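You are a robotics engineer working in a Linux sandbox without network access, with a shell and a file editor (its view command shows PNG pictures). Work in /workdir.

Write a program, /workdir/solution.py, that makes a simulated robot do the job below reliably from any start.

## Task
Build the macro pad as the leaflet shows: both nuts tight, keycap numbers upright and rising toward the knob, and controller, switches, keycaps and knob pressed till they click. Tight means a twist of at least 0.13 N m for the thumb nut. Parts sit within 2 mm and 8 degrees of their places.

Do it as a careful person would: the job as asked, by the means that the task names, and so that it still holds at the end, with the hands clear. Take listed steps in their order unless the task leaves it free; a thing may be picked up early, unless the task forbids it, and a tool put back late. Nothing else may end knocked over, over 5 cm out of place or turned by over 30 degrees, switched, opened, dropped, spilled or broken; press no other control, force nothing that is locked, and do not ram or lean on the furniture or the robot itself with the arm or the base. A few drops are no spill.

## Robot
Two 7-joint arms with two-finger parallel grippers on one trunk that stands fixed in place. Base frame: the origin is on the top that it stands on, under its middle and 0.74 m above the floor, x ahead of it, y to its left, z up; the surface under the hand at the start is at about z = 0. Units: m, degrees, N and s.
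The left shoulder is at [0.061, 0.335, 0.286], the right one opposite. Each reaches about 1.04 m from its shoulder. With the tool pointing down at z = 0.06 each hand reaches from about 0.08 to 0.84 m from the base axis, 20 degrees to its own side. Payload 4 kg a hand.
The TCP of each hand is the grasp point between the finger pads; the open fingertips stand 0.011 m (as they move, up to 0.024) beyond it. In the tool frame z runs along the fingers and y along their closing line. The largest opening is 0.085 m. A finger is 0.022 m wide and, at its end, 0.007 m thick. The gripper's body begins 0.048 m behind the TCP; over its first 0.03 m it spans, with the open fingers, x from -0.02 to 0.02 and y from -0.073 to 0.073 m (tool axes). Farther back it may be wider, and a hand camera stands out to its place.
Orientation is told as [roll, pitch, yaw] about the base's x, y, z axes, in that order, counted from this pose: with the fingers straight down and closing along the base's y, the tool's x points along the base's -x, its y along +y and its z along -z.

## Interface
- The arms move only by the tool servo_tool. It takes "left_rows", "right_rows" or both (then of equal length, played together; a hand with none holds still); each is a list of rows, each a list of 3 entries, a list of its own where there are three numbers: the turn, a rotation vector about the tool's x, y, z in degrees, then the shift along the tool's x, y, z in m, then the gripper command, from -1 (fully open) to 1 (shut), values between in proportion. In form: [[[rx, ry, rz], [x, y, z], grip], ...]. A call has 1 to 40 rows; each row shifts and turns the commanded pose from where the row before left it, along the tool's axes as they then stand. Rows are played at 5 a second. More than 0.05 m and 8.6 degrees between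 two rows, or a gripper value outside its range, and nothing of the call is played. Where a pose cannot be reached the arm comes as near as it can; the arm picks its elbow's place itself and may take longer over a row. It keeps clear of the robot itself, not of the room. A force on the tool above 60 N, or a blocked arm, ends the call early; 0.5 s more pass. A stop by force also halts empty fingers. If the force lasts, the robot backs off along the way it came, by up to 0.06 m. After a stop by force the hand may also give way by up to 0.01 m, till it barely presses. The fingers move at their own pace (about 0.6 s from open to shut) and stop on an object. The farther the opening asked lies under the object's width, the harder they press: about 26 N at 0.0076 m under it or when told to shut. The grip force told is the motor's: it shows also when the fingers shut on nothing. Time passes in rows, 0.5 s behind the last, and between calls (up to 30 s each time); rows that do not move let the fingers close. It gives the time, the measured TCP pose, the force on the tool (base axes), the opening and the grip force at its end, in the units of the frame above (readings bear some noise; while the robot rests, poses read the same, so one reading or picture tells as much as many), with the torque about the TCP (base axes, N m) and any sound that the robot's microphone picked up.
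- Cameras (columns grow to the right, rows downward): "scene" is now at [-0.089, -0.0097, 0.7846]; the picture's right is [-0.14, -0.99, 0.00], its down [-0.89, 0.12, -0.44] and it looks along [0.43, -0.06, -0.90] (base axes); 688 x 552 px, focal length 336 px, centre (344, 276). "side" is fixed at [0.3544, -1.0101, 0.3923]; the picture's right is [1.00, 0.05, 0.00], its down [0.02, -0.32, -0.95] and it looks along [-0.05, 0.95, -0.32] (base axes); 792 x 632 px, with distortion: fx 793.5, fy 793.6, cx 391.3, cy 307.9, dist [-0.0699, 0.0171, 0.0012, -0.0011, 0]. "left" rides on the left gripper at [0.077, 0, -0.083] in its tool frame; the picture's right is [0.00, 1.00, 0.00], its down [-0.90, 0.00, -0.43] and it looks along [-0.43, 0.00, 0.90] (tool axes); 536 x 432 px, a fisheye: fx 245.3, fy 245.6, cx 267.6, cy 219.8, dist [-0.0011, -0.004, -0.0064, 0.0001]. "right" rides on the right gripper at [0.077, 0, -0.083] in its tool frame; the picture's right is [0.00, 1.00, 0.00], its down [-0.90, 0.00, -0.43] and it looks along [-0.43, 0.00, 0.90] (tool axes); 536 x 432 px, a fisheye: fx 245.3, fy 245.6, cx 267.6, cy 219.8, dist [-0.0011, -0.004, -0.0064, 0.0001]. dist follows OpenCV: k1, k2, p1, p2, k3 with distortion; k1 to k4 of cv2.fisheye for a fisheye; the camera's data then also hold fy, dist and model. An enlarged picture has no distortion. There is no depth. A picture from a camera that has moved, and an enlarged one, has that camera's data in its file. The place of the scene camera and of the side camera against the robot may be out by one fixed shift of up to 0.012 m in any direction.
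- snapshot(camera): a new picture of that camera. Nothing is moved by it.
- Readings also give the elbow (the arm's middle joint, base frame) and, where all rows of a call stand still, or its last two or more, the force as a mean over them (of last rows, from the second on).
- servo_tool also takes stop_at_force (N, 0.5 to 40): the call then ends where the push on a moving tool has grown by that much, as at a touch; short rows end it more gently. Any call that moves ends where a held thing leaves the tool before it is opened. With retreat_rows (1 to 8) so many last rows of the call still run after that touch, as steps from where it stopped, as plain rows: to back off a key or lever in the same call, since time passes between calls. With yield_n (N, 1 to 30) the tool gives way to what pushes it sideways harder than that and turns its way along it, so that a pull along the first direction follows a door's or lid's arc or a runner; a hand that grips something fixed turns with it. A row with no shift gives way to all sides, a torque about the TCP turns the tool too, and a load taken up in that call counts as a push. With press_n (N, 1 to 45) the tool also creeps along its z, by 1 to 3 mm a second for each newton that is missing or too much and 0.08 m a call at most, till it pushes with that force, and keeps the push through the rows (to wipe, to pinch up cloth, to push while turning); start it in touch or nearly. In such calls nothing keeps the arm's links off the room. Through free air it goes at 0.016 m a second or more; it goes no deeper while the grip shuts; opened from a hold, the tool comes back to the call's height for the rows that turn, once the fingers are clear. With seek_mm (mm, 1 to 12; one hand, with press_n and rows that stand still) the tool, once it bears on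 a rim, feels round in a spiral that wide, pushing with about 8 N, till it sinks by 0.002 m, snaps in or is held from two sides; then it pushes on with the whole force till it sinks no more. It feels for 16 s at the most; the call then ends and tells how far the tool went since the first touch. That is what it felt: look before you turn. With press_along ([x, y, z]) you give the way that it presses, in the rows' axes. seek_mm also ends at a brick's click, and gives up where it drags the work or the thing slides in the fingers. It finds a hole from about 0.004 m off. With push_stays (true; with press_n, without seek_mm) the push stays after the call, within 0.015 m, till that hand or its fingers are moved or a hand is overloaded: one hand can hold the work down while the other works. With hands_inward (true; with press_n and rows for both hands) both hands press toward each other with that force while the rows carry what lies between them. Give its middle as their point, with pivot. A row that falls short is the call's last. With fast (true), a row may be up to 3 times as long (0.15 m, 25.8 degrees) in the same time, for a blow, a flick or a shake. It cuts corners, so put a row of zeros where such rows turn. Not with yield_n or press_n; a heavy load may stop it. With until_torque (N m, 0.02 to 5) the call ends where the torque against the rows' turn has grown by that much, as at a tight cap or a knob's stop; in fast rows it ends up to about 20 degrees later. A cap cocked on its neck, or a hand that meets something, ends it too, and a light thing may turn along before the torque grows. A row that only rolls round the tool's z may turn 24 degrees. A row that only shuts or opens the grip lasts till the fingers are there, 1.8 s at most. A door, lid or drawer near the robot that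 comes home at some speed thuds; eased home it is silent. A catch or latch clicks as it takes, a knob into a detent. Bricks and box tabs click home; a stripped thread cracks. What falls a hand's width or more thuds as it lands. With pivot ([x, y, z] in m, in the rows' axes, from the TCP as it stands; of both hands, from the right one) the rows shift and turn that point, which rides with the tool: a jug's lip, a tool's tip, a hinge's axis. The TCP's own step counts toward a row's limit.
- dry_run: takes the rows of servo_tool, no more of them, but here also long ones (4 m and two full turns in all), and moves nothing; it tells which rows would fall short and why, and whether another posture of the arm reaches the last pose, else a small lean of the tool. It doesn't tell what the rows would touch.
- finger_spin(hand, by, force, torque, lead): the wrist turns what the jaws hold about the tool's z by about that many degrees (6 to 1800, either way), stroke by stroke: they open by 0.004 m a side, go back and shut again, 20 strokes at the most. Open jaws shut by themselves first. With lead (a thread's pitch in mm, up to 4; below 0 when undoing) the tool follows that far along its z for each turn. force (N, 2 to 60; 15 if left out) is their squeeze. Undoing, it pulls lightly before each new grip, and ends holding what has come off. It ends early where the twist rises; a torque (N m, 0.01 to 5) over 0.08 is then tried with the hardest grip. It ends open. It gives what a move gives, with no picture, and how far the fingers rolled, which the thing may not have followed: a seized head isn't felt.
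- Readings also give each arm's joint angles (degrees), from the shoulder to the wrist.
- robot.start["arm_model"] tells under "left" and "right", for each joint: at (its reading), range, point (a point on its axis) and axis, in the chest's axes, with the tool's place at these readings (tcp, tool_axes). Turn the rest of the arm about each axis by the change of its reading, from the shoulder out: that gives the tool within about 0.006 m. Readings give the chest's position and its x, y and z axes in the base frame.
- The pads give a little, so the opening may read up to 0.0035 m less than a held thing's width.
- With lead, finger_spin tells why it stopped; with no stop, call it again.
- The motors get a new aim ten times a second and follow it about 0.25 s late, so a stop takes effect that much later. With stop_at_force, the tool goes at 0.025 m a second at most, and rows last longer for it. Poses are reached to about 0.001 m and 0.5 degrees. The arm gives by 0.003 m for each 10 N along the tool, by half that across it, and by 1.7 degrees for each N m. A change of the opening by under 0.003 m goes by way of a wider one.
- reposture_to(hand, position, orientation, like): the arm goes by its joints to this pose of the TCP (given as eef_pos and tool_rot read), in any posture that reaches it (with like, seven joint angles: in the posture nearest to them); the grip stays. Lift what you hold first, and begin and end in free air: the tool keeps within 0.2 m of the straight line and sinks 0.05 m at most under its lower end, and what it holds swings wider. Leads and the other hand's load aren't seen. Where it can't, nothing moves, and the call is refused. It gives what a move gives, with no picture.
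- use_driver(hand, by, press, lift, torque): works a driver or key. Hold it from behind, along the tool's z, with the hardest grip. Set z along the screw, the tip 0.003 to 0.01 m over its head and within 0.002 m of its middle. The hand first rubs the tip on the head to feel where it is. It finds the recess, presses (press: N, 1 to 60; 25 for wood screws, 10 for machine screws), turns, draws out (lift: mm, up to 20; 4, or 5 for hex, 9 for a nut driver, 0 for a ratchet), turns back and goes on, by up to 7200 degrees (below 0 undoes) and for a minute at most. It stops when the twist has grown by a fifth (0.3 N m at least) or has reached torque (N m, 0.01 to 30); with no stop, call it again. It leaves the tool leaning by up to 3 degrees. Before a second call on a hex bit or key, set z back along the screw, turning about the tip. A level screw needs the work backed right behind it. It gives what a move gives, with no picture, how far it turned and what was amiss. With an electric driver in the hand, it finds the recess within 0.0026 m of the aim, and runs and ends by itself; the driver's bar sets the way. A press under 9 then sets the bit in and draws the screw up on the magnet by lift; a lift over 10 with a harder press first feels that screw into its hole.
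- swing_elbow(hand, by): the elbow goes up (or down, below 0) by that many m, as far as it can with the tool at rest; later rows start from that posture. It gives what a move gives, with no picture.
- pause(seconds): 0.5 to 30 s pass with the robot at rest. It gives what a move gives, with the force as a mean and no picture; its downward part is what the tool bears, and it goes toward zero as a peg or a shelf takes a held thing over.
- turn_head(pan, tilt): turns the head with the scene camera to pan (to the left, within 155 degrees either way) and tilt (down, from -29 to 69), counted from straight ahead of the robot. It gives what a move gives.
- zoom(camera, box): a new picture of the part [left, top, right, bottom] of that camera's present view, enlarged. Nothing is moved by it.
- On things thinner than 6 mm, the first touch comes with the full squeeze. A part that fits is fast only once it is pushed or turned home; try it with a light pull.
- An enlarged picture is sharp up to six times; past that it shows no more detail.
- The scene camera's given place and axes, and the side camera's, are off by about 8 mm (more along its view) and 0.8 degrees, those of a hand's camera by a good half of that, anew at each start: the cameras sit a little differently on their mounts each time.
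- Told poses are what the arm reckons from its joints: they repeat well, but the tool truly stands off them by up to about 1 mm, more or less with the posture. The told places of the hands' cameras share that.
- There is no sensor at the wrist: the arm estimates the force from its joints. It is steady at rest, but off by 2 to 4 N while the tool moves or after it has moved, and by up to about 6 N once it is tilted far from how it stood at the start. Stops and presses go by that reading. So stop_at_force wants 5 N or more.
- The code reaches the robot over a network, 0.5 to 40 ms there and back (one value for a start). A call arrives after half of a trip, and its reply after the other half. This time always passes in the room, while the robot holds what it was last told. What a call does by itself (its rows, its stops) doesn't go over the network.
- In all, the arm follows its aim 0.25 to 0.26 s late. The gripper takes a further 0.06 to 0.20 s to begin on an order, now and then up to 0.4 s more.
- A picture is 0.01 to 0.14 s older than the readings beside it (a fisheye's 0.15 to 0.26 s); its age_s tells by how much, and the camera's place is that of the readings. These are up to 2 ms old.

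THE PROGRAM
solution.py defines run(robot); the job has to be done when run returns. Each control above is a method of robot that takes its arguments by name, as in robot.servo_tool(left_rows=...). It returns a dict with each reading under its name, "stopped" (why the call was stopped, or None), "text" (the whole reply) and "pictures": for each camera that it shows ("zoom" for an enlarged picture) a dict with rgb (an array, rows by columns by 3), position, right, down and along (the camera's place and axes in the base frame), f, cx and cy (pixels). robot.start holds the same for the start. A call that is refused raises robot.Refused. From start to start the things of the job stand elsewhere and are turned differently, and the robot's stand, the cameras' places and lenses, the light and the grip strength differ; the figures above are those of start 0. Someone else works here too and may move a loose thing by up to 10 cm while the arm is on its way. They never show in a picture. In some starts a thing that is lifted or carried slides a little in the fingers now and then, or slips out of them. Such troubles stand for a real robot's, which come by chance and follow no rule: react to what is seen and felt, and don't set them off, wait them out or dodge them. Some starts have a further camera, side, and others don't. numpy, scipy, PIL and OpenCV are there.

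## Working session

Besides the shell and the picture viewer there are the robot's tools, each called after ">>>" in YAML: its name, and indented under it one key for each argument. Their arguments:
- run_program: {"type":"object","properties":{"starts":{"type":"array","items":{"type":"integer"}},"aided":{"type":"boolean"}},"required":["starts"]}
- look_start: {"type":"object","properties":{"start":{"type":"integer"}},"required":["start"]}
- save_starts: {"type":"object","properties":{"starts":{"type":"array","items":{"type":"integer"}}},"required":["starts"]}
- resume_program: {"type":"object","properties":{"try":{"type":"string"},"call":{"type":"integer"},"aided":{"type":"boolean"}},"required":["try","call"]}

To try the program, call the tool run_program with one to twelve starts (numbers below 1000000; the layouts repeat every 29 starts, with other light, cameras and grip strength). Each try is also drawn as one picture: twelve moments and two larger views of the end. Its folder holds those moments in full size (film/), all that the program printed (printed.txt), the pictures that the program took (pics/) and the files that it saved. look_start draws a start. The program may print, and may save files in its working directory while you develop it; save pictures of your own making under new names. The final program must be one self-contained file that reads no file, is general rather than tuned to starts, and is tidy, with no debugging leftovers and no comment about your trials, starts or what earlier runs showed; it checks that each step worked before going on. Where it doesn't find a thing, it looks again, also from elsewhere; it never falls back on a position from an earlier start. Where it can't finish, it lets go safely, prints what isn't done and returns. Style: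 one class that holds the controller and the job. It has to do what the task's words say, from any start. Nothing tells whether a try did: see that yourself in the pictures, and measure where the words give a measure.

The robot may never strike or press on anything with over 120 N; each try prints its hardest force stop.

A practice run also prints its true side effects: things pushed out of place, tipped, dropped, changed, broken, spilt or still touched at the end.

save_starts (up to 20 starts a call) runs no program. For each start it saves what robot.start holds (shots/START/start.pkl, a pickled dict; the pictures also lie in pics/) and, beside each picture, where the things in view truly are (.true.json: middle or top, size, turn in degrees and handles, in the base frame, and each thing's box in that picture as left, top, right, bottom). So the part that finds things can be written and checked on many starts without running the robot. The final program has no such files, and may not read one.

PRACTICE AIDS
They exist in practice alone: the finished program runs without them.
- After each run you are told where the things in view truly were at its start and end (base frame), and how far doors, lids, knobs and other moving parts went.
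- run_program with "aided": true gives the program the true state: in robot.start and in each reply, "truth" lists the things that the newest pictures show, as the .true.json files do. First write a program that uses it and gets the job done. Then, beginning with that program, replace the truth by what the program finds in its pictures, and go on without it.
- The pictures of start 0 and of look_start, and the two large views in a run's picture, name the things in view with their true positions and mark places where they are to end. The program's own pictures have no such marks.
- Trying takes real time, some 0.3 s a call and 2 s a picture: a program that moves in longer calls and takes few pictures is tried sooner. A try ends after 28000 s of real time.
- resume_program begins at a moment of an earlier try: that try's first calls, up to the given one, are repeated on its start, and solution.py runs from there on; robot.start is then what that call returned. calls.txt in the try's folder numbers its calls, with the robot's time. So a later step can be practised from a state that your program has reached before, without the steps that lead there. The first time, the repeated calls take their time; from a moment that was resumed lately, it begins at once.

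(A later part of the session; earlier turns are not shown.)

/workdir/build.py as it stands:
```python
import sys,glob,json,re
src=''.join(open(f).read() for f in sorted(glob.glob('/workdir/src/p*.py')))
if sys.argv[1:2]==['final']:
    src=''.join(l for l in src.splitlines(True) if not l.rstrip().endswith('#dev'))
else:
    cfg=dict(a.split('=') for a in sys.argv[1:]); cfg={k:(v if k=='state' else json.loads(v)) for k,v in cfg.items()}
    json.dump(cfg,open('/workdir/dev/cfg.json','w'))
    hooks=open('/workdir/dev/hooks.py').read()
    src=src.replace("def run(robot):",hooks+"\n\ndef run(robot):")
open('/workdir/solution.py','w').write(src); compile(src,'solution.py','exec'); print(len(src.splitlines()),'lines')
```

```bash
cd /workdir; cat src/p6c_carry.py; cat dev/hooks.py
```

```text
    # ------------------------------------------------------------ planning

    def known_column(self, memo, hand, bottom, opening, rise, load=None):
        """As `column`, but tool poses that differ by only a few mm share one answer."""
        key = (hand, load is None, *np.round(bottom[:3, :3].ravel() * 30), *np.round(bottom[:3, 3] / 0.012))
        if key not in memo:
            memo[key] = self.column(hand, bottom, opening, rise, load)
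        return memo[key]

    def seating(self, hand, load, seat, memo=None, after=None):
        """The best way to bring a held part to its seat: the column, the part's turn, and where to let go."""
        part, best, fingers = load.part, None, fingertips(load.width + 4 * MM)
        heights = np.arange(max(part.slack[0], 0), part.slack[1] + 0.1 * MM, 0.5 * MM)
        for by in [0] if part.legend else np.arange(0, 360, part.likeness):
            tool = seat @ turn("z", by) @ inverse(load.pose)
            if tilt(tool) < (176 if part is self.kit.nut else 130):
                continue
            arguments = hand, self.pad @ tool, load.width, part.entry + 0.009, load
            column = self.column(*arguments) if memo is None else self.known_column(memo, *arguments)
            if column is None:
                continue
            cost = column.cost + 0.002 * np.abs(column.joints - (self.joints(hand) if after is None else after)).max()
            if best is not None and cost >= best.cost:
                continue
            for height in heights:
                gap = gaps(self.assembly, apply(raised(tool, height), fingers)).min() / MM
                if gap > 0.7:
                    break
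            beside = gaps(self.assembly, apply(raised(tool, height + 1.5 * MM), fingers)).min() / MM
            berth = self.berth(raised(tool, height), load.width + 4 * MM)
            cost += 0.3 * max(1.5 - beside, 0) + 2 * max(0.5 - gap, 0) + 0.5 * max(3.5 - berth, 0)
            if min(gap, berth - 2.3) > (0 if memo is not None else -1.5) and (best is None or cost < best.cost):
                best = Record(column=column, target=seat @ turn("z", by), height=height, cost=cost)
        return best

    def floor_under(self, part, pose):
        """The height that the fingertips must stay above beside a part, which may be sunk in a hole of the plate."""
        if part.long:
            return 0.0
        x, y, _ = np.abs(apply(inverse(self.pad) @ pose, part.middle))
        return max(apply(pose, part.model.corners)[:, 2].min(), PLATE_TOP * MM * (x < 0.08 and y < 0.018))

    def plan_grasp(self, part, found, holds, seat):
        """The best grip on a part; with a seat, one from which it can be set in without being put down."""
        options = list(grasps(part, found.pose, holds(part, found.pose), self.floor_under(part, found.pose),
                              seat is not None))
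        if part is self.kit.nut and seat is not None:
            options = [grasp for grasp in options if abs(grasp.slant) < 1 and grasp.offset < 1]
        firmest = max([0.4] + [grasp.cover for grasp in options])
        for grasp in options:
            grasp.opening = grasp.width + (0.014 if grasp.width > 0.04 else 0.009)
            grasp.load = Record(part=part, pose=inverse(grasp.tool) @ found.pose, width=grasp.width, waist=grasp.waist,
                                clear=found.edges)
            grasp.cost += 2 * (1 - grasp.cover / firmest) + 0.03 * grasp.offset
            grasp.cost += 0.005 * abs(grasp.lean) + 0.02 * max(-grasp.lean, 0)
            grasp.cost += 4 * crowding(part, found.pose, grasp.tool, grasp.opening, found.view)
            if seat is None:
                grasp.cost += 0.06 * putting_leans(grasp.load)[0][0]
            else:
                grasp.cost += 0.02 * abs(grasp.slant) + 0.02 * max(-grasp.slant, 0)
            for tool in self.failed_grasps:
                if distance(grasp.tool, tool) < 0.03 and abs(grasp.tool[:3, 1] @ tool[:3, 1]) > 0.95:
                    grasp.cost += 0.8 + (angle(grasp.tool, tool) < 12)
        memo, best = {}, None
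        for grasp in sorted(options, key=lambda grasp: grasp.cost):
            if best is not None and grasp.cost + 0.1 > best.cost:
                break
            tips = apply(inverse(self.pad) @ grasp.tool, fingertips(grasp.opening))
            passing = tips[tips[:, 2] < BOARD_LEVEL * MM] * (1, 1, 0) + UP * (BOARD_LEVEL + 0.8) * MM
            blocked = max(np.interp(gaps(self.assembly, points).min(initial=1) / MM, (deep, 0, 0.5), (8, 3, 0))
                          for points, deep in ((tips, -3), (passing, -0.7)))
            for hand in HANDS:
                column = self.known_column(memo, hand, grasp.tool, grasp.opening, 0.025)
                if column is None:
                    continue
                cost = grasp.cost + blocked + self.effort(column) + 0.4 * (hand != found.hand)
                if best is not None and cost >= best.cost:
                    continue
                way = Record(cost=0) if seat is None else self.seating(hand, grasp.load, seat, memo, column.joints)
                if way is not None and (best is None or cost + way.cost < best.cost):
                    exact = self.column(hand, grasp.tool, grasp.opening, 0.025)
                    if exact is not None:
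                        best = Record(grasp=grasp, column=exact, seat=seat, cost=cost + way.cost, blocked=blocked > 5)
        return best

    def plan_pick(self, part, found, seat):
        """How to take a part: straight to its seat if that goes well, else so as to lay it down more handily first."""
        ways = [(0, part, square_holds, seat)] if found.read or not part.legend else []
        if part is self.kit.board:
            ways += [(3, self.kit.board_end, square_holds, None), (4, part, square_holds, None)]
        else:
            ways += [(3, part, square_holds, None)] + [(4.5, part, skewed_holds, None)] * (not part.long)
        best = None
        for handicap, handled, holds, goal in ways:
            plan = (best is None or best.cost > handicap) and self.plan_grasp(handled, found, holds, goal)
            if plan and (best is None or plan.cost + handicap < best.cost):
                best, plan.cost = plan, plan.cost + handicap
        return best

    # ------------------------------------------------------------ picking up and putting down

    def holds(self, hand):
        return self.held[hand] is not None

    def look_at_held(self, hand):
        load = self.held[hand]
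        pose, part = self.tool(hand) @ load.pose, load.part
        if part.long:
            return [self.look(hand, apply(self.tool(hand), (x, 0, 0.02)), 3) for x in (0.085, 0)]
        return [self.look(hand, apply(pose, part.middle), 6)]

    def measure_held(self, hand, views=None):
        """Measures the held part anew, for it may have slid or swung between the pads; tells whether it could."""
        if not self.holds(hand):
            return False
        load, views = self.held[hand], views or self.look_at_held(hand)
        part, tool = load.part, self.tool(hand)
        if self.fitted and tool[2, 3] < 0.07:
            for view in views:
                view.covers = [view.covers[0], (self.assembly, self.pad)]
        best = fit_in_fingers(load, tool, views)
        clear = match(part.model, best, views)
        change = difference(inverse(tool) @ best, load.pose)  #dev
        dev.show("held", views[0], [(part.model, best)], clear, change[:3] / MM, np.degrees(change[3:]), self.width(hand))  #dev
        if clear > 0.85 * part.clear:
            load.pose, load.clear = inverse(tool) @ best, clear
        return clear > 0.85 * part.clear

    def look_again(self, hand, part, found):
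        """The part's pose as seen from just above it; None if it is no longer there."""
        view = self.look(hand, apply(found.pose, part.middle), 2.2 if part.long else 6)
        if part.long:
            pose = fit(part.model, found.pose, [view], (3, 3, 3, 2, 2, 2))
        else:
            view.covers.append((self.assembly, raised(self.pad, -MM)))
            starts = [shift(*np.multiply(step, 2 * MM)) @ found.pose
                      for step in itertools.product(range(-2, 3), range(-2, 3), range(-1, 2))]
            pose = search(part.model, starts, [view], (2, 2, 1, 1, 1, 3), 4)
        dev.show("close", view, [(part.model, pose)], match(part.model, pose, [view]), dev.pp(pose))  #dev
        return pose if match(part.model, pose, [view]) > 0.85 * part.clear else None

    def pick_up(self, found, plan):
        """Takes a second, close look at the part, grips it and lifts it; tells whether it is in the hand."""
        grasp, column, load = plan.grasp, plan.column, plan.grasp.load
        hand, part = column.hand, load.part
        dev.note("grasp", hand, "seat" if plan.seat is not None else "move", grasp.kind, round(grasp.offset), grasp.cover, grasp.cost, plan.cost, column.gap, np.round(column.joints))  #dev
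        if not self.enter(column):
            self.failed_grasps.append(grasp.tool)
            return False
        self.opening[hand] = grasp.opening
        self.glide(hand, column.near, 0.08)
        pose = self.look_again(hand, part, found)
        if pose is None:
            self.failed_grasps.append(grasp.tool)
            self.refuted.append(found.pose)
            self.leave(hand, 0)
            return False
        centre = apply(inverse(found.pose), apply(grasp.tool, [0, 0, finger_reach(grasp.width)]))
        turned = np.degrees(difference(pose, found.pose)[5])
        goal = shift(*apply(pose, centre)) @ turn("z", turned) @ shift(*-apply(found.pose, centre)) @ grasp.tool
        self.nudge(hand, raised(goal, 0.012))
        stopped = self.glide(hand, goal, 0.012, stop_at_force=6)
        short = self.tool(hand)[2, 3] - goal[2, 3]
        dev.note("down", stopped, difference(self.tool(hand), goal)[:3] / MM, self.reading[f"{hand}_wrist_force"])  #dev
        if not stopped or short < max(part.band[1] - part.lowest - 2.5 * MM, 2 * MM):
            self.set_opening(hand, 0)
            dev.note("shut", self.width(hand), self.reading[f"{hand}_grasp_force"], self.reading[f"{hand}_wrist_force"])  #dev
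            if self.width(hand) > (0.55 * grasp.width if part.long else 4 * MM):
                load.pose = inverse(self.tool(hand)) @ pose
                load.pose[1, 3] -= apply(load.pose, load.waist)[1]
                self.held[hand] = load
                self.glide(hand, raised(self.aim[hand], 0.012), 0.04)
            else:
                self.set_opening(hand, grasp.opening)
        if not self.holds(hand):
            self.failed_grasps.append(grasp.tool)
        self.leave(hand, 0.013 if self.holds(hand) else 0.025)
        self.measure_held(hand)
        return self.holds(hand)

    def let_go(self, hand):
        if self.holds(hand):
            self.held[hand] = None
            self.set_opening(hand, self.width(hand) + 6 * MM)

    def free_room(self):
        """A function that tells how far places on the table are from anything there; below zero within a thing."""
        plan = ground_plan(self.surveys[0], 0, 4 * MM)
        smooth = sample(self.surveys[0].sharpness, plan.pixels) < 0.08
        bare = np.uint8((unlike(plan.tint, "wood") < 0.5) & smooth & plan.shown)
        bare[gaps(PAD_BULK, apply(inverse(self.pad), plan.places.reshape(-1, 3))).reshape(bare.shape) < 0.01] = 0
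        room = (cv2.distanceTransform(bare, cv2.DIST_L2, 3) - cv2.distanceTransform(1 - bare, cv2.DIST_L2, 3)) * 4 * MM
        return lambda places: sample(room, (places - plan.places[0, 0])[None, :, 1::-1] / (4 * MM))[0]

    def resting_places(self, hand):
        """Columns by which the held part may be laid on a free stretch of the table, as upright as can be.

        The board, when held by an end, is rather laid across the base, where its edges can be gripped.
        """
        load, room = self.held[hand], self.free_room()
        part = load.part

        def room_under(tool):
            return room(apply(tool @ load.pose, part.model.points[::7]))

        def ranked(tools, sequel=lambda pose: 0):
            columns = [self.column(hand, tool, load.width + 0.01, 0.025 + 0.01 * part.long, load) for tool in tools]
            return sorted(filter(None, columns), key=lambda column: self.effort(column)
                          + sequel(column.bottom @ load.pose) + 8 * np.mean(room_under(column.bottom) < 0.006))

        def cost_to_seat(pose):
            laid = Record(pose=pose, edges=1, view=self.surveys[0], hand=hand)
            plan = self.plan_grasp(self.kit.board, laid, square_holds, self.kit.board.seats[0])
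            return 20 if plan is None else plan.cost

        if part is self.kit.board_end:
            yield from ranked([self.pad @ seat @ turn("z", by) @ inverse(load.pose)
                               for seat in part.seats for by in (90, -90)], cost_to_seat)[:2]
        places = np.array(list(itertools.product(np.arange(0.1, 0.65, 0.02), np.arange(-0.6, 0.6, 0.02), [0])))
        places = places[room(places) > 0.025]
        places = places[np.argsort(np.linalg.norm(places - (0.33, 0, 0), axis=1) - 3 * np.minimum(room(places), 0.06))]
        ends = np.vstack([apply(load.pose, part.model.corners), fingertips(load.width)])
        for (_, lean), place in itertools.product(putting_leans(load)[:30:3], places[:150]):
            tools = [upright_tool(place, yaw, lean) for yaw in range(0, 360, 30)]
            tools = [raised(tool, 0.3 * MM - apply(tool, ends)[:, 2].min()) for tool in tools]
            yield from ranked(tool for tool in tools if room_under(tool).min() > 0.012)[:1]

    def put_down(self, hand):
        """Lays the held part down; tells where it then is."""
        load = self.held[hand]
        for column in itertools.islice(self.resting_places(hand), 6):
            arrived = self.enter(column)
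            if not self.holds(hand):
                return self.lost_at
            if arrived:
                self.glide(hand, column.near, 0.08)
                self.glide(hand, raised(column.bottom, -1 * MM), 0.015, stop_at_force=6)
                self.let_go(hand)
                self.leave(hand)
                return apply(column.bottom @ load.pose, load.part.middle)
        raise RuntimeError(f"there is no free place to put the {load.part.name} down")

    def touching(self, point, rise, aside=0.0):
        """Tool poses with the tips of the shut fingers that far above a point, each with a cost."""
        tools = []
        for by, lean in itertools.product(range(0, 360, 30), (0, 15, -15, 30, 45)):
            tool = upright_tool((0, 0, 0), heading(self.pad) + by, lean)
            tool = shift(*(point - apply(tool, (-7.4 * MM * np.sign(lean), aside, finger_reach(0))))) @ tool
            gap = gaps(self.assembly, apply(inverse(self.pad) @ tool, fingertips(0))).min()
            repeats = sum(abs(tool[:3, 1] @ failed[:3, 1]) > 0.7 for failed in self.failed_presses[-3:])
            crowded = 0.3 * max(2 - gap / MM, 0) + 2 * max(2 - self.berth(inverse(self.pad) @ tool, 0), 0) * (aside > 0)
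            tools.append((raised(tool, rise), 0.02 * abs(lean) + crowded + 0.7 * repeats))
        return tools

    def drag(self, part, found):
        """Draws a part that is hard to grip toward free table, with the fingertips on it; tells where it then is."""
        room, points = self.free_room(), apply(found.pose, part.model.points[::3])
        step = max((0.04 * turn("z", by)[:3, 0] for by in range(0, 360, 15)),
                   key=lambda step: sum(np.minimum(room(points + share * step), 0.025).mean() for share in (0.4, 1)))
        top = apply(found.pose, part.top if part.long else part.middle)
        top[2] = top[2] if part.long else points[:, 2].max()
        column = self.reach_for(found.hand, self.touching(top, 0.008), 0)
        hand = column.hand
        self.glide(hand, raised(column.bottom, -0.014), 0.012, stop_at_force=6)
        dev.note("drag", step, self.tool(hand)[2, 3] - column.bottom[2, 3], self.reading[f"{hand}_wrist_force"])  #dev
        self.glide(hand, shift(*step) @ self.aim[hand], 0.025, press_n=7, press_along=(-self.aim[hand][2, :3]).tolist())
        dev.note("dragged", self.tool(hand)[:3, 3] - column.bottom[:3, 3], self.reading[f"{hand}_wrist_force"])  #dev
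        self.aim[hand], self.failed_grasps = self.tool(hand), []
        self.leave(hand)
        return top + step
# development hooks (exec'd into the dev solution's namespace)
import pickle,os,sys,time,json
class Dev:
    n=0; calls=0; log=None; t=0; cfg={}
    def fmt(s,a):
        if isinstance(a,(float,np.floating)): return f"{a:.3f}"
        if isinstance(a,np.ndarray): return '['+' '.join(f"{x:.2f}" if abs(x)<1e4 and x!=int(x) else f"{x:.0f}" for x in a.ravel())+']'
        if isinstance(a,(tuple,list)): return '('+' '.join(s.fmt(x) for x in a)+')'
        return str(a).split(' hand): the force on the tool changed')[0]
    def note(s,*a):
        if s.log is None: s.log=open('log.txt','w',buffering=1); s.t0=time.time()
        print(f"c{s.calls} t{s.t:.0f} r{time.time()-s.t0:.0f}",*map(s.fmt,a),file=s.log)
    def pp(s,T): return f"[{T[0,3]*1000:.1f} {T[1,3]*1000:.1f} {T[2,3]*1000:.1f}] yaw {heading(T):.1f} tilt {tilt(T):.1f}"
    def called(s,b,control,args,reply):
        s.calls+=1; s.t=reply.get('t',s.t)
        txt=reply.get('text','')
        if control not in('zoom','snapshot'):
            extra=[l for l in txt.split('\n') if l.strip() and not l.startswith(('t:','left_','right_','chest','head pan','stopped','left joints allow','right joints allow'))]
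            extra=[l for l in extra if not l.startswith('stops so far')]
            if extra: s.note('TEXT',control,extra)
        if reply.get('stopped') and 'stop_at_force' not in args: s.note('STOP',control,reply['stopped'][:110],[(b.tool(h)[:3,3],b.joints(h)) for h in HANDS])
    def show(s,name,view,items,*a):
        s.n+=1; name=f"{s.calls:03d}_{name.replace(' ','')}"; s.note(name,*a); os.makedirs('dbg',exist_ok=True)
        im=np.clip(view.rgb[:,:,::-1]*1.35,0,255).astype(np.uint8).copy()
        for model,pose in items:
            idx,px,n=visible_edges(model,pose,view,900)
            if not len(idx): continue
            o,c=nearest_edges(view,px,n,1.5); w=c*np.exp(-0.5*(o/1.5)**2)
            for p,k in zip(px,w): cv2.circle(im,(int(round(p[0]*8)),int(round(p[1]*8))),6,(255,255,0) if k>0.4 else (255,0,255),-1,cv2.LINE_AA,3)
        cv2.imwrite(f'dbg/{name}.jpg',im)
        pickle.dump(dict(png=cv2.imencode('.jpg',view.rgb,[1,97])[1],pose=view.pose,f=view.f,centre=view.centre,poses=[p for _,p in items],covers=[p for _,p in view.covers],width=s.b.reading['left_width'],width_r=s.b.reading['right_width']),open(f'dbg/{name}.pkl','wb'))
    def peek(s,b,hand,name,point):
        if s.cfg.get('peek'): s.show(name,b.look(hand,point,5),[])
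    def drop(s,b,control,args,reply):
        key=len(b.fitted); hand=next((h for h in HANDS if b.held[h]),None); D=s.__dict__.setdefault('drops',{})
        if not hand or key not in s.cfg.get('drop',[]) or control not in('servo_tool','reposture_to') or reply['stopped']: return reply
        if key not in D:
            s.rng=np.random.default_rng(key+int(1e4*abs(b.pad[0,3]))+s.cfg.get('seed',0)); D[key]=int(s.rng.integers(*s.cfg.get('when',[1,7])))
        D[key]-=1
        if D[key]: return reply
        b.reading=reply; T=b.tool(hand); high=T[2,3]>0.085
        a=s.rng.uniform(0,6.3); d=(T[:3,:3].T@np.array([np.cos(a),np.sin(a),0])*0.018*high); g=1-2*min(b.width(hand)+0.008,0.085)/0.085
        rows=[[[0,0,0],(k*d).tolist(),x] for k,x in((1,g),(1,g),(0,g),(-1,g),(-1,g),(0,1),(0,1),(0,1))]
        reply=b.robot.servo_tool(**{f'{hand}_rows':rows}); reply['stopped']='DROP the held thing left the tool'
        return reply
    def state(s,b):
        d={k:v for k,v in vars(b).items() if k not in('install','build','robot','reading','kit','assembly','room','fitted')}
        d['fitted']=[(p.name,seat) for p,seat in b.fitted]
        d['surveys']=[Record(rgb=v.rgb,pose=v.pose,f=v.f,centre=v.centre) for v in b.surveys[:7]]; d['covers']=b.surveys[0].covers
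        return d
    def checkpoint(s,b,part):
        s.note('=====',len(b.fitted),part and part.name)
        if s.cfg.get('save',True): pickle.dump(s.state(b),open(f'state_{s.calls}.pkl','wb'))
        if len(b.fitted)>=s.cfg.get('until',99): raise RuntimeError('until')
    def mischief(s,b):
        n=len(b.fitted); done=s.__dict__.setdefault('mis',set())
        if s.__dict__.pop('hidden',0): b.clicks-=1; b.pops.append(s.where)
        for step,hide in s.cfg.get('popkey',[]):
            if step==n and step not in done and b.fitted[-1][0].legend:
                done.add(step); cap,seat=b.fitted[-1]
                grips=[b.pad@seat@upright_tool((4.5*MM,0,2.5*MM+finger_reach(0.0175)),by) for by in (0,180)]
                c=b.reach_for(min(HANDS,key=b.is_parked),[(g,0) for g in grips],0.0265); hand=c.hand; g=inverse(b.pad)@c.bottom
                b.see_in_seat(hand,cap,seat); b.nudge(hand,b.pad@g); b.set_opening(hand,0); b.glide(hand,raised(b.aim[hand],2.6*MM),0.004); b.set_opening(hand,0.024); b.leave(hand)
                s.note('MISCHIEF',n,b.clicks_missing())
                if hide and b.clicks_missing(): b.clicks+=1; s.hidden=1; s.where=b.pops.pop()
    def prepare(s,robot):
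        if robot.start['t']>0: robot.start['pictures']=dict(left=None,right=None)
    def restore(s,b):
        s.b=b; s.cfg=json.load(open('/workdir/dev/cfg.json'))
        if s.cfg.get('skip'):
            inner=b.install
            def install(part,seat):
                try: inner(part,seat)
                except RuntimeError as e:
                    s.note('FAILED',part.name,str(e)); print('FAILED',part.name,e)
                    if part.long: raise
                    b.withdraw(); b.note_fitted(part,seat)
            b.install=install
        if b.robot.start['t']>0:
            d=pickle.load(open(s.cfg['state'],'rb')); s.calls=int(s.cfg['state'].split('_')[-1][:-4])
            parts={p.name:p for p,_ in b.remaining()}
            d['fitted']=[(parts[n],seat) for n,seat in d['fitted']]
            d['surveys']=[add_tints(make_view(dict(rgb=v.rgb,f=v.f,cx=v.centre[0]+.5,cy=v.centre[1]+.5),v.pose)) for v in d['surveys']]
            for v in d['surveys']: v.covers=list(d.get('covers',[]))
            d.setdefault('clicks',sum(p.clicks for p,_ in d['fitted'])); d.setdefault('unclicked',0); d.setdefault('failed_views',[]); d.setdefault('trail',{h:[] for h in HANDS}); d.setdefault('bumps',{h:[] for h in HANDS}); vars(b).update(d); b.update_room(); b.update_assembly(); [discount(v,b.assembly,b.pad) for v in b.surveys[1:]]
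            if 'call' in s.cfg:
                b.aim={h:b.tool(h) for h in HANDS}; b.opening={h:b.width(h) for h in HANDS}; s.calls=s.cfg.get('call',s.calls)
            if 'exp' in s.cfg: b.build=lambda: globals()['exp%d'%s.cfg['exp']](b)
dev=Dev()
if os.path.exists('/workdir/dev/exp.py'): exec(open('/workdir/dev/exp.py').read())
```

```bash
cd /workdir; python3 build.py; cat dev/cfg.json
```

```text
2230 lines
{}
```

>>> run_program:
  starts: [204,210,213,218,221,214,205,207,208,216,219,222]

```text
start 204: the program ran to its end; ended at 1882 s after 1227 calls; force stops 0; side effects: none; picture: runs/054_start204/film.png
truly, at the start (base frame, m): macro pad base middle [0.292, -0.004, 0.017], turned -84.0 degrees; circuit board middle [0.199, 0.134, 0.011], turned 88.0 degrees; switch plate middle [0.403, -0.092, 0.014], turned -103.0 degrees; thumb nut middle [0.282, -0.173, 0.006], turned -90.0 degrees; thumb nut middle [0.403, -0.266, 0.006], turned 112.0 degrees; blue controller middle [0.266, 0.374, 0.006], turned 22.0 degrees; key switch middle [0.435, 0.047, 0.008], turned 34.0 degrees; key switch middle [0.197, -0.128, 0.008], turned -54.0 degrees; key switch middle [0.347, 0.228, 0.02], turned -16.0 degrees; key switch middle [0.355, 0.411, 0.008], turned -17.0 degrees; key switch middle [0.165, -0.053, 0.008], turned 132.0 degrees; key switch middle [0.462, 0.307, 0.008], turned -46.0 degrees; red keycap middle [0.218, -0.22, 0.006], turned -86.0 degrees; orange keycap middle [0.275, -0.291, 0.006], turned -87.0 degrees; yellow keycap middle [0.425, -0.227, 0.006], turned -85.0 degrees; green keycap middle [0.258, -0.343, 0.006], turned 92.0 degrees
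truly, at the end (base frame, m): macro pad base middle [0.289, -0.004, 0.017], turned -86.0 degrees; circuit board middle [0.29, -0.004, 0.029], turned -86.0 degrees; switch plate middle [0.289, -0.003, 0.022], turned -86.0 degrees; thumb nut middle [0.289, 0.073, 0.03], turned -79.0 degrees; thumb nut middle [0.3, -0.079, 0.03], turned 121.0 degrees; blue controller middle [0.282, 0.108, 0.026], turned -86.0 degrees; key switch middle [0.296, -0.012, 0.026], turned -175.0 degrees; key switch middle [0.294, -0.031, 0.026], turned 93.0 degrees; key switch middle [0.292, 0.007, 0.026], turned 4.0 degrees; key switch middle [0.28, 0.044, 0.026], turned -86.0 degrees; key switch middle [0.291, -0.051, 0.026], turned -86.0 degrees; key switch middle [0.285, 0.025, 0.026], turned 95.0 degrees; red keycap middle [0.28, 0.044, 0.037], turned -84.0 degrees; orange keycap middle [0.285, 0.025, 0.037], turned -86.0 degrees; yellow keycap middle [0.292, 0.007, 0.037], turned -86.0 degrees; green keycap middle [0.296, -0.012, 0.037], turned -86.0 degrees
The macro pad is built.

start 210: the program ran to its end; ended at 1742 s after 1178 calls; force stops 0; side effects: none; picture: runs/054_start210/film.png
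truly, at the start (base frame, m): macro pad base middle [0.188, -0.049, 0.017], turned 70.0 degrees; circuit board middle [0.429, 0.028, 0.023], turned -99.0 degrees; switch plate middle [0.404, -0.23, 0.014], turned -86.0 degrees; thumb nut middle [0.465, -0.129, 0.006], turned 177.0 degrees; thumb nut middle [0.335, -0.238, 0.006], turned -110.0 degrees; blue controller middle [0.458, 0.195, 0.006], turned -7.0 degrees; key switch middle [0.325, 0.172, 0.02], turned 103.0 degrees; key switch middle [0.383, 0.195, 0.008], turned -28.0 degrees; key switch middle [0.254, 0.289, 0.008], turned -121.0 degrees; key switch middle [0.323, 0.027, 0.008], turned 66.0 degrees; key switch middle [0.494, 0.23, 0.008], turned -8.0 degrees; key switch middle [0.124, 0.112, 0.008], turned 44.0 degrees; red keycap middle [0.222, -0.349, 0.006], turned -86.0 degrees; orange keycap middle [0.288, -0.5, 0.006], turned 137.0 degrees; yellow keycap middle [0.35, -0.418, 0.006], turned -53.0 degrees; green keycap middle [0.298, -0.063, 0.006], turned -84.0 degrees
truly, at the end (base frame, m): macro pad base middle [0.192, -0.046, 0.017], turned 69.0 degrees; circuit board middle [0.192, -0.046, 0.029], turned 69.0 degrees; switch plate middle [0.192, -0.046, 0.022], turned 69.0 degrees; thumb nut middle [0.215, 0.027, 0.03], turned 171.0 degrees; thumb nut middle [0.161, -0.115, 0.03], turned -139.0 degrees; blue controller middle [0.152, -0.15, 0.026], turned 69.0 degrees; key switch middle [0.211, -0.002, 0.026], turned 69.0 degrees; key switch middle [0.184, -0.073, 0.026], turned 68.0 degrees; key switch middle [0.181, -0.092, 0.026], turned 69.0 degrees; key switch middle [0.2, -0.018, 0.026], turned 69.0 degrees; key switch middle [0.19, -0.035, 0.026], turned 69.0 degrees; key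 switch middle [0.186, -0.054, 0.026], turned 70.0 degrees; red keycap middle [0.181, -0.092, 0.037], turned 69.0 degrees; orange keycap middle [0.184, -0.073, 0.037], turned 68.0 degrees; yellow keycap middle [0.186, -0.054, 0.037], turned 69.0 degrees; green keycap middle [0.19, -0.035, 0.037], turned 69.0 degrees
The macro pad is built.

start 213: the program ran to its end; ended at 1672 s after 1154 calls; force stops 0; side effects: none; picture: runs/054_start213/film.png
truly, at the start (base frame, m): macro pad base middle [0.178, -0.138, 0.017], turned -27.0 degrees; circuit board middle [0.403, -0.035, 0.023], turned -90.0 degrees; switch plate middle [0.411, -0.327, 0.014], turned -93.0 degrees; thumb nut middle [0.234, -0.347, 0.006], turned 94.0 degrees; thumb nut middle [0.268, -0.396, 0.006], turned -168.0 degrees; blue controller middle [0.533, 0.149, 0.006], turned -151.0 degrees; key switch middle [0.46, -0.091, 0.008], turned -175.0 degrees; key switch middle [0.15, 0.038, 0.008], turned -132.0 degrees; key switch middle [0.211, 0.143, 0.008], turned 169.0 degrees; key switch middle [0.127, -0.01, 0.008], turned -180.0 degrees; key switch middle [0.492, 0.054, 0.008], turned -75.0 degrees; key switch middle [0.272, -0.277, 0.008], turned -42.0 degrees; red keycap middle [0.207, -0.476, 0.006], turned -117.0 degrees; orange keycap middle [0.421, -0.207, 0.006], turned -159.0 degrees; yellow keycap middle [0.253, -0.507, 0.006], turned -114.0 degrees; green keycap middle [0.416, -0.46, 0.006], turned 4.0 degrees
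truly, at the end (base frame, m): macro pad base middle [0.18, -0.135, 0.017], turned -27.0 degrees; circuit board middle [0.18, -0.134, 0.029], turned -27.0 degrees; switch plate middle [0.18, -0.134, 0.022], turned -27.0 degrees; thumb nut middle [0.115, -0.096, 0.03], turned -35.0 degrees; thumb nut middle [0.25, -0.165, 0.03], turned 120.0 degrees; blue controller middle [0.081, -0.083, 0.026], turned -27.0 degrees; key switch middle [0.135, -0.118, 0.026], turned 154.0 degrees; key switch middle [0.207, -0.145, 0.026], turned 153.0 degrees; key switch middle [0.154, -0.123, 0.026], turned -28.0 degrees; key switch middle [0.173, -0.127, 0.026], turned 153.0 degrees; key switch middle [0.191, -0.133, 0.026], turned 153.0 degrees; key switch middle [0.222, -0.158, 0.026], turned -27.0 degrees; red keycap middle [0.135, -0.118, 0.037], turned -27.0 degrees; orange keycap middle [0.154, -0.123, 0.037], turned -29.0 degrees; yellow keycap middle [0.173, -0.127, 0.037], turned -27.0 degrees; green keycap middle [0.191, -0.133, 0.037], turned -27.0 degrees
The macro pad is built.

start 218: the program ran to its end; ended at 1630 s after 1250 calls; force stops 0; side effects: none; picture: runs/054_start218/film.png
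truly, at the start (base frame, m): macro pad base middle [0.204, 0.033, 0.017], turned 9.0 degrees; circuit board middle [0.428, 0.261, 0.023], turned -81.0 degrees; switch plate middle [0.403, -0.043, 0.014], turned -95.0 degrees; thumb nut middle [0.459, 0.121, 0.006], turned -169.0 degrees; thumb nut middle [0.209, -0.058, 0.006], turned 14.0 degrees; blue controller middle [0.276, 0.195, 0.006], turned -3.0 degrees; key switch middle [0.292, 0.138, 0.008], turned 159.0 degrees; key switch middle [0.364, 0.113, 0.008], turned -88.0 degrees; key switch middle [0.188, 0.136, 0.008], turned 152.0 degrees; key switch middle [0.326, 0.511, 0.008], turned -168.0 degrees; key switch middle [0.421, 0.519, 0.008], turned 20.0 degrees; key switch middle [0.325, 0.221, 0.008], turned 124.0 degrees; red keycap middle [0.196, -0.16, 0.006], turned -116.0 degrees; orange keycap middle [0.147, -0.24, 0.006], turned 39.0 degrees; yellow keycap middle [0.261, -0.185, 0.006], turned -69.0 degrees; green keycap middle [0.516, -0.111, 0.006], turned -79.0 degrees
truly, at the end (base frame, m): macro pad base middle [0.202, 0.03, 0.017], turned 7.0 degrees; circuit board middle [0.203, 0.03, 0.029], turned 7.0 degrees; switch plate middle [0.202, 0.03, 0.022], turned 7.0 degrees; thumb nut middle [0.277, 0.044, 0.03], turned 156.0 degrees; thumb nut middle [0.126, 0.025, 0.031], turned 172.0 degrees; blue controller middle [0.092, 0.016, 0.026], turned 7.0 degrees; key switch middle [0.174, 0.024, 0.026], turned 7.0 degrees; key switch middle [0.23, 0.036, 0.026], turned 8.0 degrees; key switch middle [0.192, 0.031, 0.026], turned -172.0 degrees; key switch middle [0.156, 0.018, 0.026], turned 8.0 degrees; key switch middle [0.25, 0.034, 0.026], turned 8.0 degrees; key switch middle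 [0.211, 0.037, 0.026], turned 7.0 degrees; red keycap middle [0.156, 0.018, 0.037], turned 8.0 degrees; orange keycap middle [0.174, 0.024, 0.037], turned 8.0 degrees; yellow keycap middle [0.192, 0.031, 0.037], turned 7.0 degrees; green keycap middle [0.211, 0.037, 0.037], turned 7.0 degrees
The macro pad is built.

start 221: the program ran to its end; ended at 2288 s after 1657 calls; force stops 0; side effects: none; picture: runs/054_start221/film.png
truly, at the start (base frame, m): macro pad base middle [0.146, 0.086, 0.017], turned 70.0 degrees; circuit board middle [0.384, 0.177, 0.023], turned -95.0 degrees; switch plate middle [0.327, -0.067, 0.014], turned -69.0 degrees; thumb nut middle [0.419, -0.23, 0.006], turned 89.0 degrees; thumb nut middle [0.629, -0.235, 0.006], turned -179.0 degrees; blue controller middle [0.344, 0.447, 0.006], turned 101.0 degrees; key switch middle [0.35, 0.328, 0.008], turned 53.0 degrees; key switch middle [0.134, 0.262, 0.008], turned -57.0 degrees; key switch middle [0.455, 0.172, 0.008], turned -110.0 degrees; key switch middle [0.481, 0.299, 0.008], turned -74.0 degrees; key switch middle [0.406, 0.409, 0.008], turned 64.0 degrees; key switch middle [0.214, 0.388, 0.008], turned 103.0 degrees; red keycap middle [0.434, -0.112, 0.006], turned -55.0 degrees; orange keycap middle [0.224, -0.102, 0.006], turned -59.0 degrees; yellow keycap middle [0.217, -0.318, 0.006], turned -59.0 degrees; green keycap middle [0.208, -0.225, 0.006], turned -172.0 degrees
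truly, at the end (base frame, m): macro pad base middle [0.142, 0.087, 0.017], turned 70.0 degrees; circuit board middle [0.142, 0.087, 0.029], turned 70.0 degrees; switch plate middle [0.142, 0.087, 0.022], turned 70.0 degrees; thumb nut middle [0.111, 0.017, 0.03], turned 33.0 degrees; thumb nut middle [0.163, 0.16, 0.03], turned 145.0 degrees; blue controller middle [0.103, -0.018, 0.026], turned 69.0 degrees; key switch middle [0.149, 0.115, 0.026], turned 70.0 degrees; key switch middle [0.134, 0.059, 0.026], turned 70.0 degrees; key switch middle [0.132, 0.04, 0.026], turned 70.0 degrees; key switch middle [0.14, 0.098, 0.026], turned -110.0 degrees; key switch middle [0.161, 0.131, 0.026], turned -21.0 degrees; key switch middle [0.136, 0.079, 0.026], turned 70.0 degrees; red keycap middle [0.132, 0.04, 0.037], turned 69.0 degrees; orange keycap middle [0.134, 0.059, 0.037], turned 70.0 degrees; yellow keycap middle [0.136, 0.079, 0.037], turned 70.0 degrees; green keycap middle [0.14, 0.098, 0.037], turned 72.0 degrees
The macro pad is built.

start 214: the program ran to its end; ended at 1456 s after 1044 calls; force stops 0; side effects: none; picture: runs/054_start214/film.png
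truly, at the start (base frame, m): macro pad base middle [0.29, -0.007, 0.017], turned -89.0 degrees; circuit board middle [0.418, 0.175, 0.023], turned -93.0 degrees; switch plate middle [0.422, -0.163, 0.014], turned -91.0 degrees; thumb nut middle [0.148, -0.049, 0.006], turned 69.0 degrees; thumb nut middle [0.356, -0.322, 0.006], turned 21.0 degrees; blue controller middle [0.194, 0.406, 0.006], turned -128.0 degrees; key switch middle [0.37, 0.017, 0.008], turned -81.0 degrees; key switch middle [0.579, 0.34, 0.008], turned -56.0 degrees; key switch middle [0.222, 0.027, 0.008], turned 74.0 degrees; key switch middle [0.361, 0.391, 0.008], turned -175.0 degrees; key switch middle [0.064, 0.064, 0.008], turned 3.0 degrees; key switch middle [0.122, 0.226, 0.008], turned -170.0 degrees; red keycap middle [0.208, -0.216, 0.006], turned -53.0 degrees; orange keycap middle [0.263, -0.325, 0.006], turned 135.0 degrees; yellow keycap middle [0.222, -0.29, 0.006], turned -66.0 degrees; green keycap middle [0.535, -0.371, 0.006], turned 49.0 degrees
truly, at the end (base frame, m): macro pad base middle [0.288, -0.009, 0.017], turned -89.0 degrees; circuit board middle [0.289, -0.009, 0.029], turned -89.0 degrees; switch plate middle [0.289, -0.009, 0.022], turned -89.0 degrees; thumb nut middle [0.294, -0.085, 0.03], turned -80.0 degrees; thumb nut middle [0.292, 0.067, 0.03], turned 60.0 degrees; blue controller middle [0.287, 0.103, 0.026], turned -89.0 degrees; key switch middle [0.295, -0.019, 0.026], turned -89.0 degrees; key switch middle [0.288, -0.057, 0.026], turned -89.0 degrees; key switch middle [0.292, -0.038, 0.026], turned 91.0 degrees; key switch middle [0.282, 0.038, 0.026], turned 91.0 degrees; key switch middle [0.292, 0.0, 0.026], turned -88.0 degrees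; key switch middle [0.286, 0.019, 0.026], turned 91.0 degrees; red keycap middle [0.282, 0.038, 0.037], turned -89.0 degrees; orange keycap middle [0.286, 0.019, 0.037], turned -89.0 degrees; yellow keycap middle [0.292, 0.0, 0.037], turned -89.0 degrees; green keycap middle [0.295, -0.019, 0.037], turned -89.0 degrees
The macro pad is built.

start 205: the program ran to its end; ended at 1657 s after 1137 calls; force stops 0; side effects: none; picture: runs/054_start205/film.png
truly, at the start (base frame, m): macro pad base middle [0.269, -0.031, 0.017], turned -89.0 degrees; circuit board middle [0.39, 0.079, 0.023], turned -90.0 degrees; switch plate middle [0.353, -0.165, 0.014], turned -90.0 degrees; thumb nut middle [0.381, -0.402, 0.006], turned 149.0 degrees; thumb nut middle [0.094, -0.075, 0.006], turned -163.0 degrees; blue controller middle [0.203, 0.372, 0.006], turned -133.0 degrees; key switch middle [0.131, -0.124, 0.008], turned -101.0 degrees; key switch middle [0.2, 0.103, 0.008], turned 51.0 degrees; key switch middle [0.352, 0.229, 0.008], turned 50.0 degrees; key switch middle [0.162, 0.139, 0.008], turned 2.0 degrees; key switch middle [0.169, -0.035, 0.008], turned 113.0 degrees; key switch middle [0.199, 0.051, 0.008], turned 45.0 degrees; red keycap middle [0.326, -0.303, 0.006], turned -67.0 degrees; orange keycap middle [0.385, -0.305, 0.006], turned 6.0 degrees; yellow keycap middle [0.193, -0.358, 0.006], turned -113.0 degrees; green keycap middle [0.463, -0.342, 0.006], turned -71.0 degrees
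truly, at the end (base frame, m): macro pad base middle [0.27, -0.031, 0.017], turned -91.0 degrees; circuit board middle [0.27, -0.032, 0.029], turned -91.0 degrees; switch plate middle [0.27, -0.031, 0.022], turned -91.0 degrees; thumb nut middle [0.276, 0.045, 0.03], turned -123.0 degrees; thumb nut middle [0.274, -0.107, 0.03], turned -180.0 degrees; blue controller middle [0.272, 0.08, 0.026], turned -91.0 degrees; key switch middle [0.268, -0.079, 0.026], turned -91.0 degrees; key switch middle [0.269, -0.003, 0.026], turned 89.0 degrees; key switch middle [0.273, -0.022, 0.026], turned -91.0 degrees; key switch middle [0.265, 0.017, 0.026], turned -90.0 degrees; key switch middle [0.273, -0.06, 0.026], turned -91.0 degrees; key switch middle [0.276, -0.041, 0.026], turned 89.0 degrees; red keycap middle [0.265, 0.017, 0.037], turned -91.0 degrees; orange keycap middle [0.269, -0.003, 0.037], turned -92.0 degrees; yellow keycap middle [0.273, -0.022, 0.037], turned -91.0 degrees; green keycap middle [0.276, -0.041, 0.037], turned -91.0 degrees
The macro pad is built.

start 207: the program ran to its end; ended at 1859 s after 1208 calls; force stops 0; side effects: none; picture: runs/054_start207/film.png
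truly, at the start (base frame, m): macro pad base middle [0.311, 0.078, 0.017], turned -84.0 degrees; circuit board middle [0.423, 0.23, 0.023], turned -95.0 degrees; switch plate middle [0.403, -0.015, 0.014], turned -90.0 degrees; thumb nut middle [0.431, -0.327, 0.006], turned -47.0 degrees; thumb nut middle [0.357, -0.214, 0.006], turned -105.0 degrees; blue controller middle [0.13, 0.469, 0.006], turned -57.0 degrees; key switch middle [0.293, 0.514, 0.008], turned 117.0 degrees; key switch middle [0.325, 0.476, 0.008], turned 28.0 degrees; key switch middle [0.325, 0.246, 0.008], turned 78.0 degrees; key switch middle [0.182, 0.062, 0.008], turned -13.0 degrees; key switch middle [0.157, 0.235, 0.008], turned -52.0 degrees; key switch middle [0.223, 0.35, 0.008], turned -40.0 degrees; red keycap middle [0.196, -0.064, 0.006], turned -104.0 degrees; orange keycap middle [0.411, -0.168, 0.006], turned 138.0 degrees; yellow keycap middle [0.222, -0.156, 0.006], turned -68.0 degrees; green keycap middle [0.24, 0.191, 0.006], turned -109.0 degrees
truly, at the end (base frame, m): macro pad base middle [0.313, 0.078, 0.017], turned -81.0 degrees; circuit board middle [0.312, 0.078, 0.029], turned -81.0 degrees; switch plate middle [0.313, 0.077, 0.022], turned -81.0 degrees; thumb nut middle [0.33, 0.003, 0.03], turned 3.0 degrees; thumb nut middle [0.306, 0.153, 0.03], turned -148.0 degrees; blue controller middle [0.295, 0.189, 0.026], turned -81.0 degrees; key switch middle [0.3, 0.123, 0.026], turned 99.0 degrees; key switch middle [0.321, 0.049, 0.026], turned -81.0 degrees; key switch middle [0.321, 0.069, 0.026], turned 99.0 degrees; key switch middle [0.307, 0.105, 0.026], turned -80.0 degrees; key switch middle [0.319, 0.03, 0.026], turned -81.0 degrees; key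 switch middle [0.315, 0.087, 0.026], turned -80.0 degrees; red keycap middle [0.3, 0.123, 0.037], turned -81.0 degrees; orange keycap middle [0.307, 0.105, 0.037], turned -81.0 degrees; yellow keycap middle [0.315, 0.087, 0.037], turned -80.0 degrees; green keycap middle [0.321, 0.069, 0.037], turned -81.0 degrees
The macro pad is built.

start 208: the program ran to its end; ended at 1537 s after 1046 calls; force stops 0; side effects: none; picture: runs/054_start208/film.png
truly, at the start (base frame, m): macro pad base middle [0.296, -0.065, 0.017], turned -92.0 degrees; circuit board middle [0.462, 0.265, 0.013], turned 0.0 degrees; switch plate middle [0.404, -0.138, 0.014], turned -77.0 degrees; thumb nut middle [0.193, -0.375, 0.006], turned 20.0 degrees; thumb nut middle [0.204, -0.271, 0.006], turned 117.0 degrees; blue controller middle [0.523, 0.35, 0.006], turned 48.0 degrees; key switch middle [0.123, 0.069, 0.008], turned -47.0 degrees; key switch middle [0.089, 0.115, 0.008], turned -133.0 degrees; key switch middle [0.226, 0.014, 0.008], turned 162.0 degrees; key switch middle [0.406, -0.023, 0.008], turned 170.0 degrees; key switch middle [0.473, 0.31, 0.008], turned 47.0 degrees; key switch middle [0.133, -0.057, 0.008], turned 50.0 degrees; red keycap middle [0.445, -0.277, 0.006], turned -72.0 degrees; orange keycap middle [0.363, -0.265, 0.006], turned 162.0 degrees; yellow keycap middle [0.45, -0.356, 0.006], turned -121.0 degrees; green keycap middle [0.395, -0.415, 0.006], turned -179.0 degrees
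truly, at the end (base frame, m): macro pad base middle [0.292, -0.065, 0.017], turned -93.0 degrees; circuit board middle [0.293, -0.065, 0.029], turned -93.0 degrees; switch plate middle [0.293, -0.065, 0.022], turned -93.0 degrees; thumb nut middle [0.293, -0.141, 0.03], turned 30.0 degrees; thumb nut middle [0.301, 0.011, 0.03], turned 54.0 degrees; blue controller middle [0.299, 0.047, 0.026], turned -93.0 degrees; key switch middle [0.298, -0.075, 0.026], turned -92.0 degrees; key switch middle [0.296, -0.056, 0.026], turned 88.0 degrees; key switch middle [0.292, -0.037, 0.026], turned -93.0 degrees; key switch middle [0.289, -0.018, 0.026], turned -93.0 degrees; key switch middle [0.294, -0.094, 0.026], turned 87.0 degrees; key switch middle [0.288, -0.113, 0.026], turned 87.0 degrees; red keycap middle [0.289, -0.018, 0.037], turned -92.0 degrees; orange keycap middle [0.292, -0.037, 0.037], turned -93.0 degrees; yellow keycap middle [0.296, -0.056, 0.037], turned -92.0 degrees; green keycap middle [0.298, -0.075, 0.037], turned -92.0 degrees
The macro pad is built.

start 216: the program ran to its end; ended at 1492 s after 1037 calls; force stops 0; side effects: none; picture: runs/054_start216/film.png
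truly, at the start (base frame, m): macro pad base middle [0.246, 0.064, 0.017], turned 88.0 degrees; circuit board middle [0.421, 0.305, 0.021], turned 93.0 degrees; switch plate middle [0.388, 0.01, 0.014], turned -92.0 degrees; thumb nut middle [0.48, -0.173, 0.006], turned -11.0 degrees; thumb nut middle [0.329, -0.305, 0.006], turned -60.0 degrees; blue controller middle [0.355, 0.535, 0.006], turned -78.0 degrees; key switch middle [0.183, 0.177, 0.008], turned 119.0 degrees; key switch middle [0.484, 0.342, 0.008], turned 95.0 degrees; key switch middle [0.197, 0.274, 0.008], turned 48.0 degrees; key switch middle [0.323, 0.176, 0.008], turned -117.0 degrees; key switch middle [0.186, 0.394, 0.008], turned 56.0 degrees; key switch middle [0.518, 0.419, 0.008], turned 89.0 degrees; red keycap middle [0.425, -0.15, 0.006], turned -106.0 degrees; orange keycap middle [0.162, 0.028, 0.006], turned 54.0 degrees; yellow keycap middle [0.266, -0.216, 0.006], turned -90.0 degrees; green keycap middle [0.288, -0.308, 0.006], turned 47.0 degrees
truly, at the end (base frame, m): macro pad base middle [0.247, 0.062, 0.017], turned 88.0 degrees; circuit board middle [0.247, 0.062, 0.029], turned 88.0 degrees; switch plate middle [0.248, 0.062, 0.022], turned 88.0 degrees; thumb nut middle [0.245, 0.139, 0.03], turned 9.0 degrees; thumb nut middle [0.24, -0.013, 0.03], turned -35.0 degrees; blue controller middle [0.243, -0.05, 0.026], turned 88.0 degrees; key switch middle [0.244, 0.053, 0.026], turned 88.0 degrees; key switch middle [0.249, 0.034, 0.026], turned 89.0 degrees; key switch middle [0.246, 0.091, 0.026], turned 88.0 degrees; key switch middle [0.252, 0.015, 0.026], turned 88.0 degrees; key switch middle [0.251, 0.11, 0.026], turned 89.0 degrees; key switch middle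 [0.242, 0.072, 0.026], turned 88.0 degrees; red keycap middle [0.252, 0.015, 0.037], turned 88.0 degrees; orange keycap middle [0.249, 0.034, 0.037], turned 88.0 degrees; yellow keycap middle [0.244, 0.053, 0.037], turned 88.0 degrees; green keycap middle [0.242, 0.072, 0.037], turned 88.0 degrees
The macro pad is built.

start 219: the program ran to its end; ended at 2317 s after 1479 calls; force stops 0; side effects: none; picture: runs/054_start219/film.png
truly, at the start (base frame, m): macro pad base middle [0.202, 0.21, 0.017], turned 171.0 degrees; circuit board middle [0.381, 0.343, 0.023], turned -92.0 degrees; switch plate middle [0.411, 0.036, 0.014], turned -103.0 degrees; thumb nut middle [0.438, -0.21, 0.006], turned 88.0 degrees; thumb nut middle [0.144, 0.095, 0.006], turned -19.0 degrees; blue controller middle [0.483, 0.387, 0.006], turned -169.0 degrees; key switch middle [0.2, 0.395, 0.008], turned 8.0 degrees; key switch middle [0.491, 0.314, 0.008], turned -179.0 degrees; key switch middle [0.259, 0.116, 0.008], turned -69.0 degrees; key switch middle [0.322, 0.514, 0.008], turned -135.0 degrees; key switch middle [0.142, 0.369, 0.008], turned -138.0 degrees; key switch middle [0.22, 0.286, 0.008], turned 6.0 degrees; red keycap middle [0.418, -0.13, 0.006], turned -105.0 degrees; orange keycap middle [0.293, -0.237, 0.006], turned -110.0 degrees; yellow keycap middle [0.21, -0.221, 0.006], turned -64.0 degrees; green keycap middle [0.251, -0.025, 0.006], turned -114.0 degrees
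truly, at the end (base frame, m): macro pad base middle [0.204, 0.21, 0.017], turned 171.0 degrees; circuit board middle [0.204, 0.21, 0.029], turned 171.0 degrees; switch plate middle [0.204, 0.21, 0.022], turned 171.0 degrees; thumb nut middle [0.128, 0.217, 0.03], turned 175.0 degrees; thumb nut middle [0.278, 0.193, 0.03], turned -105.0 degrees; blue controller middle [0.314, 0.192, 0.026], turned 171.0 degrees; key switch middle [0.194, 0.206, 0.026], turned 172.0 degrees; key switch middle [0.176, 0.212, 0.026], turned 170.0 degrees; key switch middle [0.213, 0.206, 0.026], turned 171.0 degrees; key switch middle [0.252, 0.208, 0.026], turned -11.0 degrees; key switch middle [0.158, 0.22, 0.026], turned 171.0 degrees; key switch middle [0.233, 0.208, 0.026], turned -9.0 degrees; red keycap middle [0.252, 0.208, 0.037], turned 171.0 degrees; orange keycap middle [0.233, 0.208, 0.037], turned 170.0 degrees; yellow keycap middle [0.213, 0.206, 0.037], turned 171.0 degrees; green keycap middle [0.194, 0.206, 0.037], turned 171.0 degrees
The macro pad is built.

start 222: the program ran to its end; ended at 1603 s after 1079 calls; force stops 0; side effects: none; picture: runs/054_start222/film.png
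truly, at the start (base frame, m): macro pad base middle [0.309, 0.012, 0.017], turned -86.0 degrees; circuit board middle [0.396, 0.161, 0.023], turned -88.0 degrees; switch plate middle [0.431, -0.087, 0.014], turned -87.0 degrees; thumb nut middle [0.211, -0.09, 0.006], turned 62.0 degrees; thumb nut middle [0.493, -0.244, 0.006], turned -168.0 degrees; blue controller middle [0.145, 0.378, 0.006], turned -17.0 degrees; key switch middle [0.507, 0.462, 0.008], turned -69.0 degrees; key switch middle [0.191, 0.071, 0.008], turned -77.0 degrees; key switch middle [0.491, 0.302, 0.008], turned -104.0 degrees; key switch middle [0.319, 0.29, 0.007], turned -53.0 degrees; key switch middle [0.243, 0.103, 0.008], turned -112.0 degrees; key switch middle [0.464, 0.125, 0.008], turned 103.0 degrees; red keycap middle [0.36, -0.276, 0.006], turned -120.0 degrees; orange keycap middle [0.139, -0.023, 0.006], turned 73.0 degrees; yellow keycap middle [0.417, -0.21, 0.006], turned -61.0 degrees; green keycap middle [0.432, -0.382, 0.006], turned -155.0 degrees
truly, at the end (base frame, m): macro pad base middle [0.304, 0.013, 0.017], turned -85.0 degrees; circuit board middle [0.304, 0.012, 0.029], turned -85.0 degrees; switch plate middle [0.304, 0.012, 0.022], turned -85.0 degrees; thumb nut middle [0.302, 0.089, 0.03], turned -37.0 degrees; thumb nut middle [0.316, -0.063, 0.03], turned -156.0 degrees; blue controller middle [0.294, 0.124, 0.026], turned -85.0 degrees; key switch middle [0.306, 0.022, 0.026], turned -84.0 degrees; key switch middle [0.306, -0.035, 0.026], turned -84.0 degrees; key switch middle [0.299, 0.04, 0.026], turned -84.0 degrees; key switch middle [0.31, -0.016, 0.026], turned 4.0 degrees; key switch middle [0.311, 0.003, 0.026], turned -84.0 degrees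; key switch middle [0.294, 0.059, 0.026], turned 95.0 degrees; red keycap middle [0.294, 0.059, 0.037], turned -87.0 degrees; orange keycap middle [0.299, 0.04, 0.037], turned -84.0 degrees; yellow keycap middle [0.306, 0.022, 0.037], turned -86.0 degrees; green keycap middle [0.311, 0.003, 0.037], turned -85.0 degrees
The macro pad is built.
```

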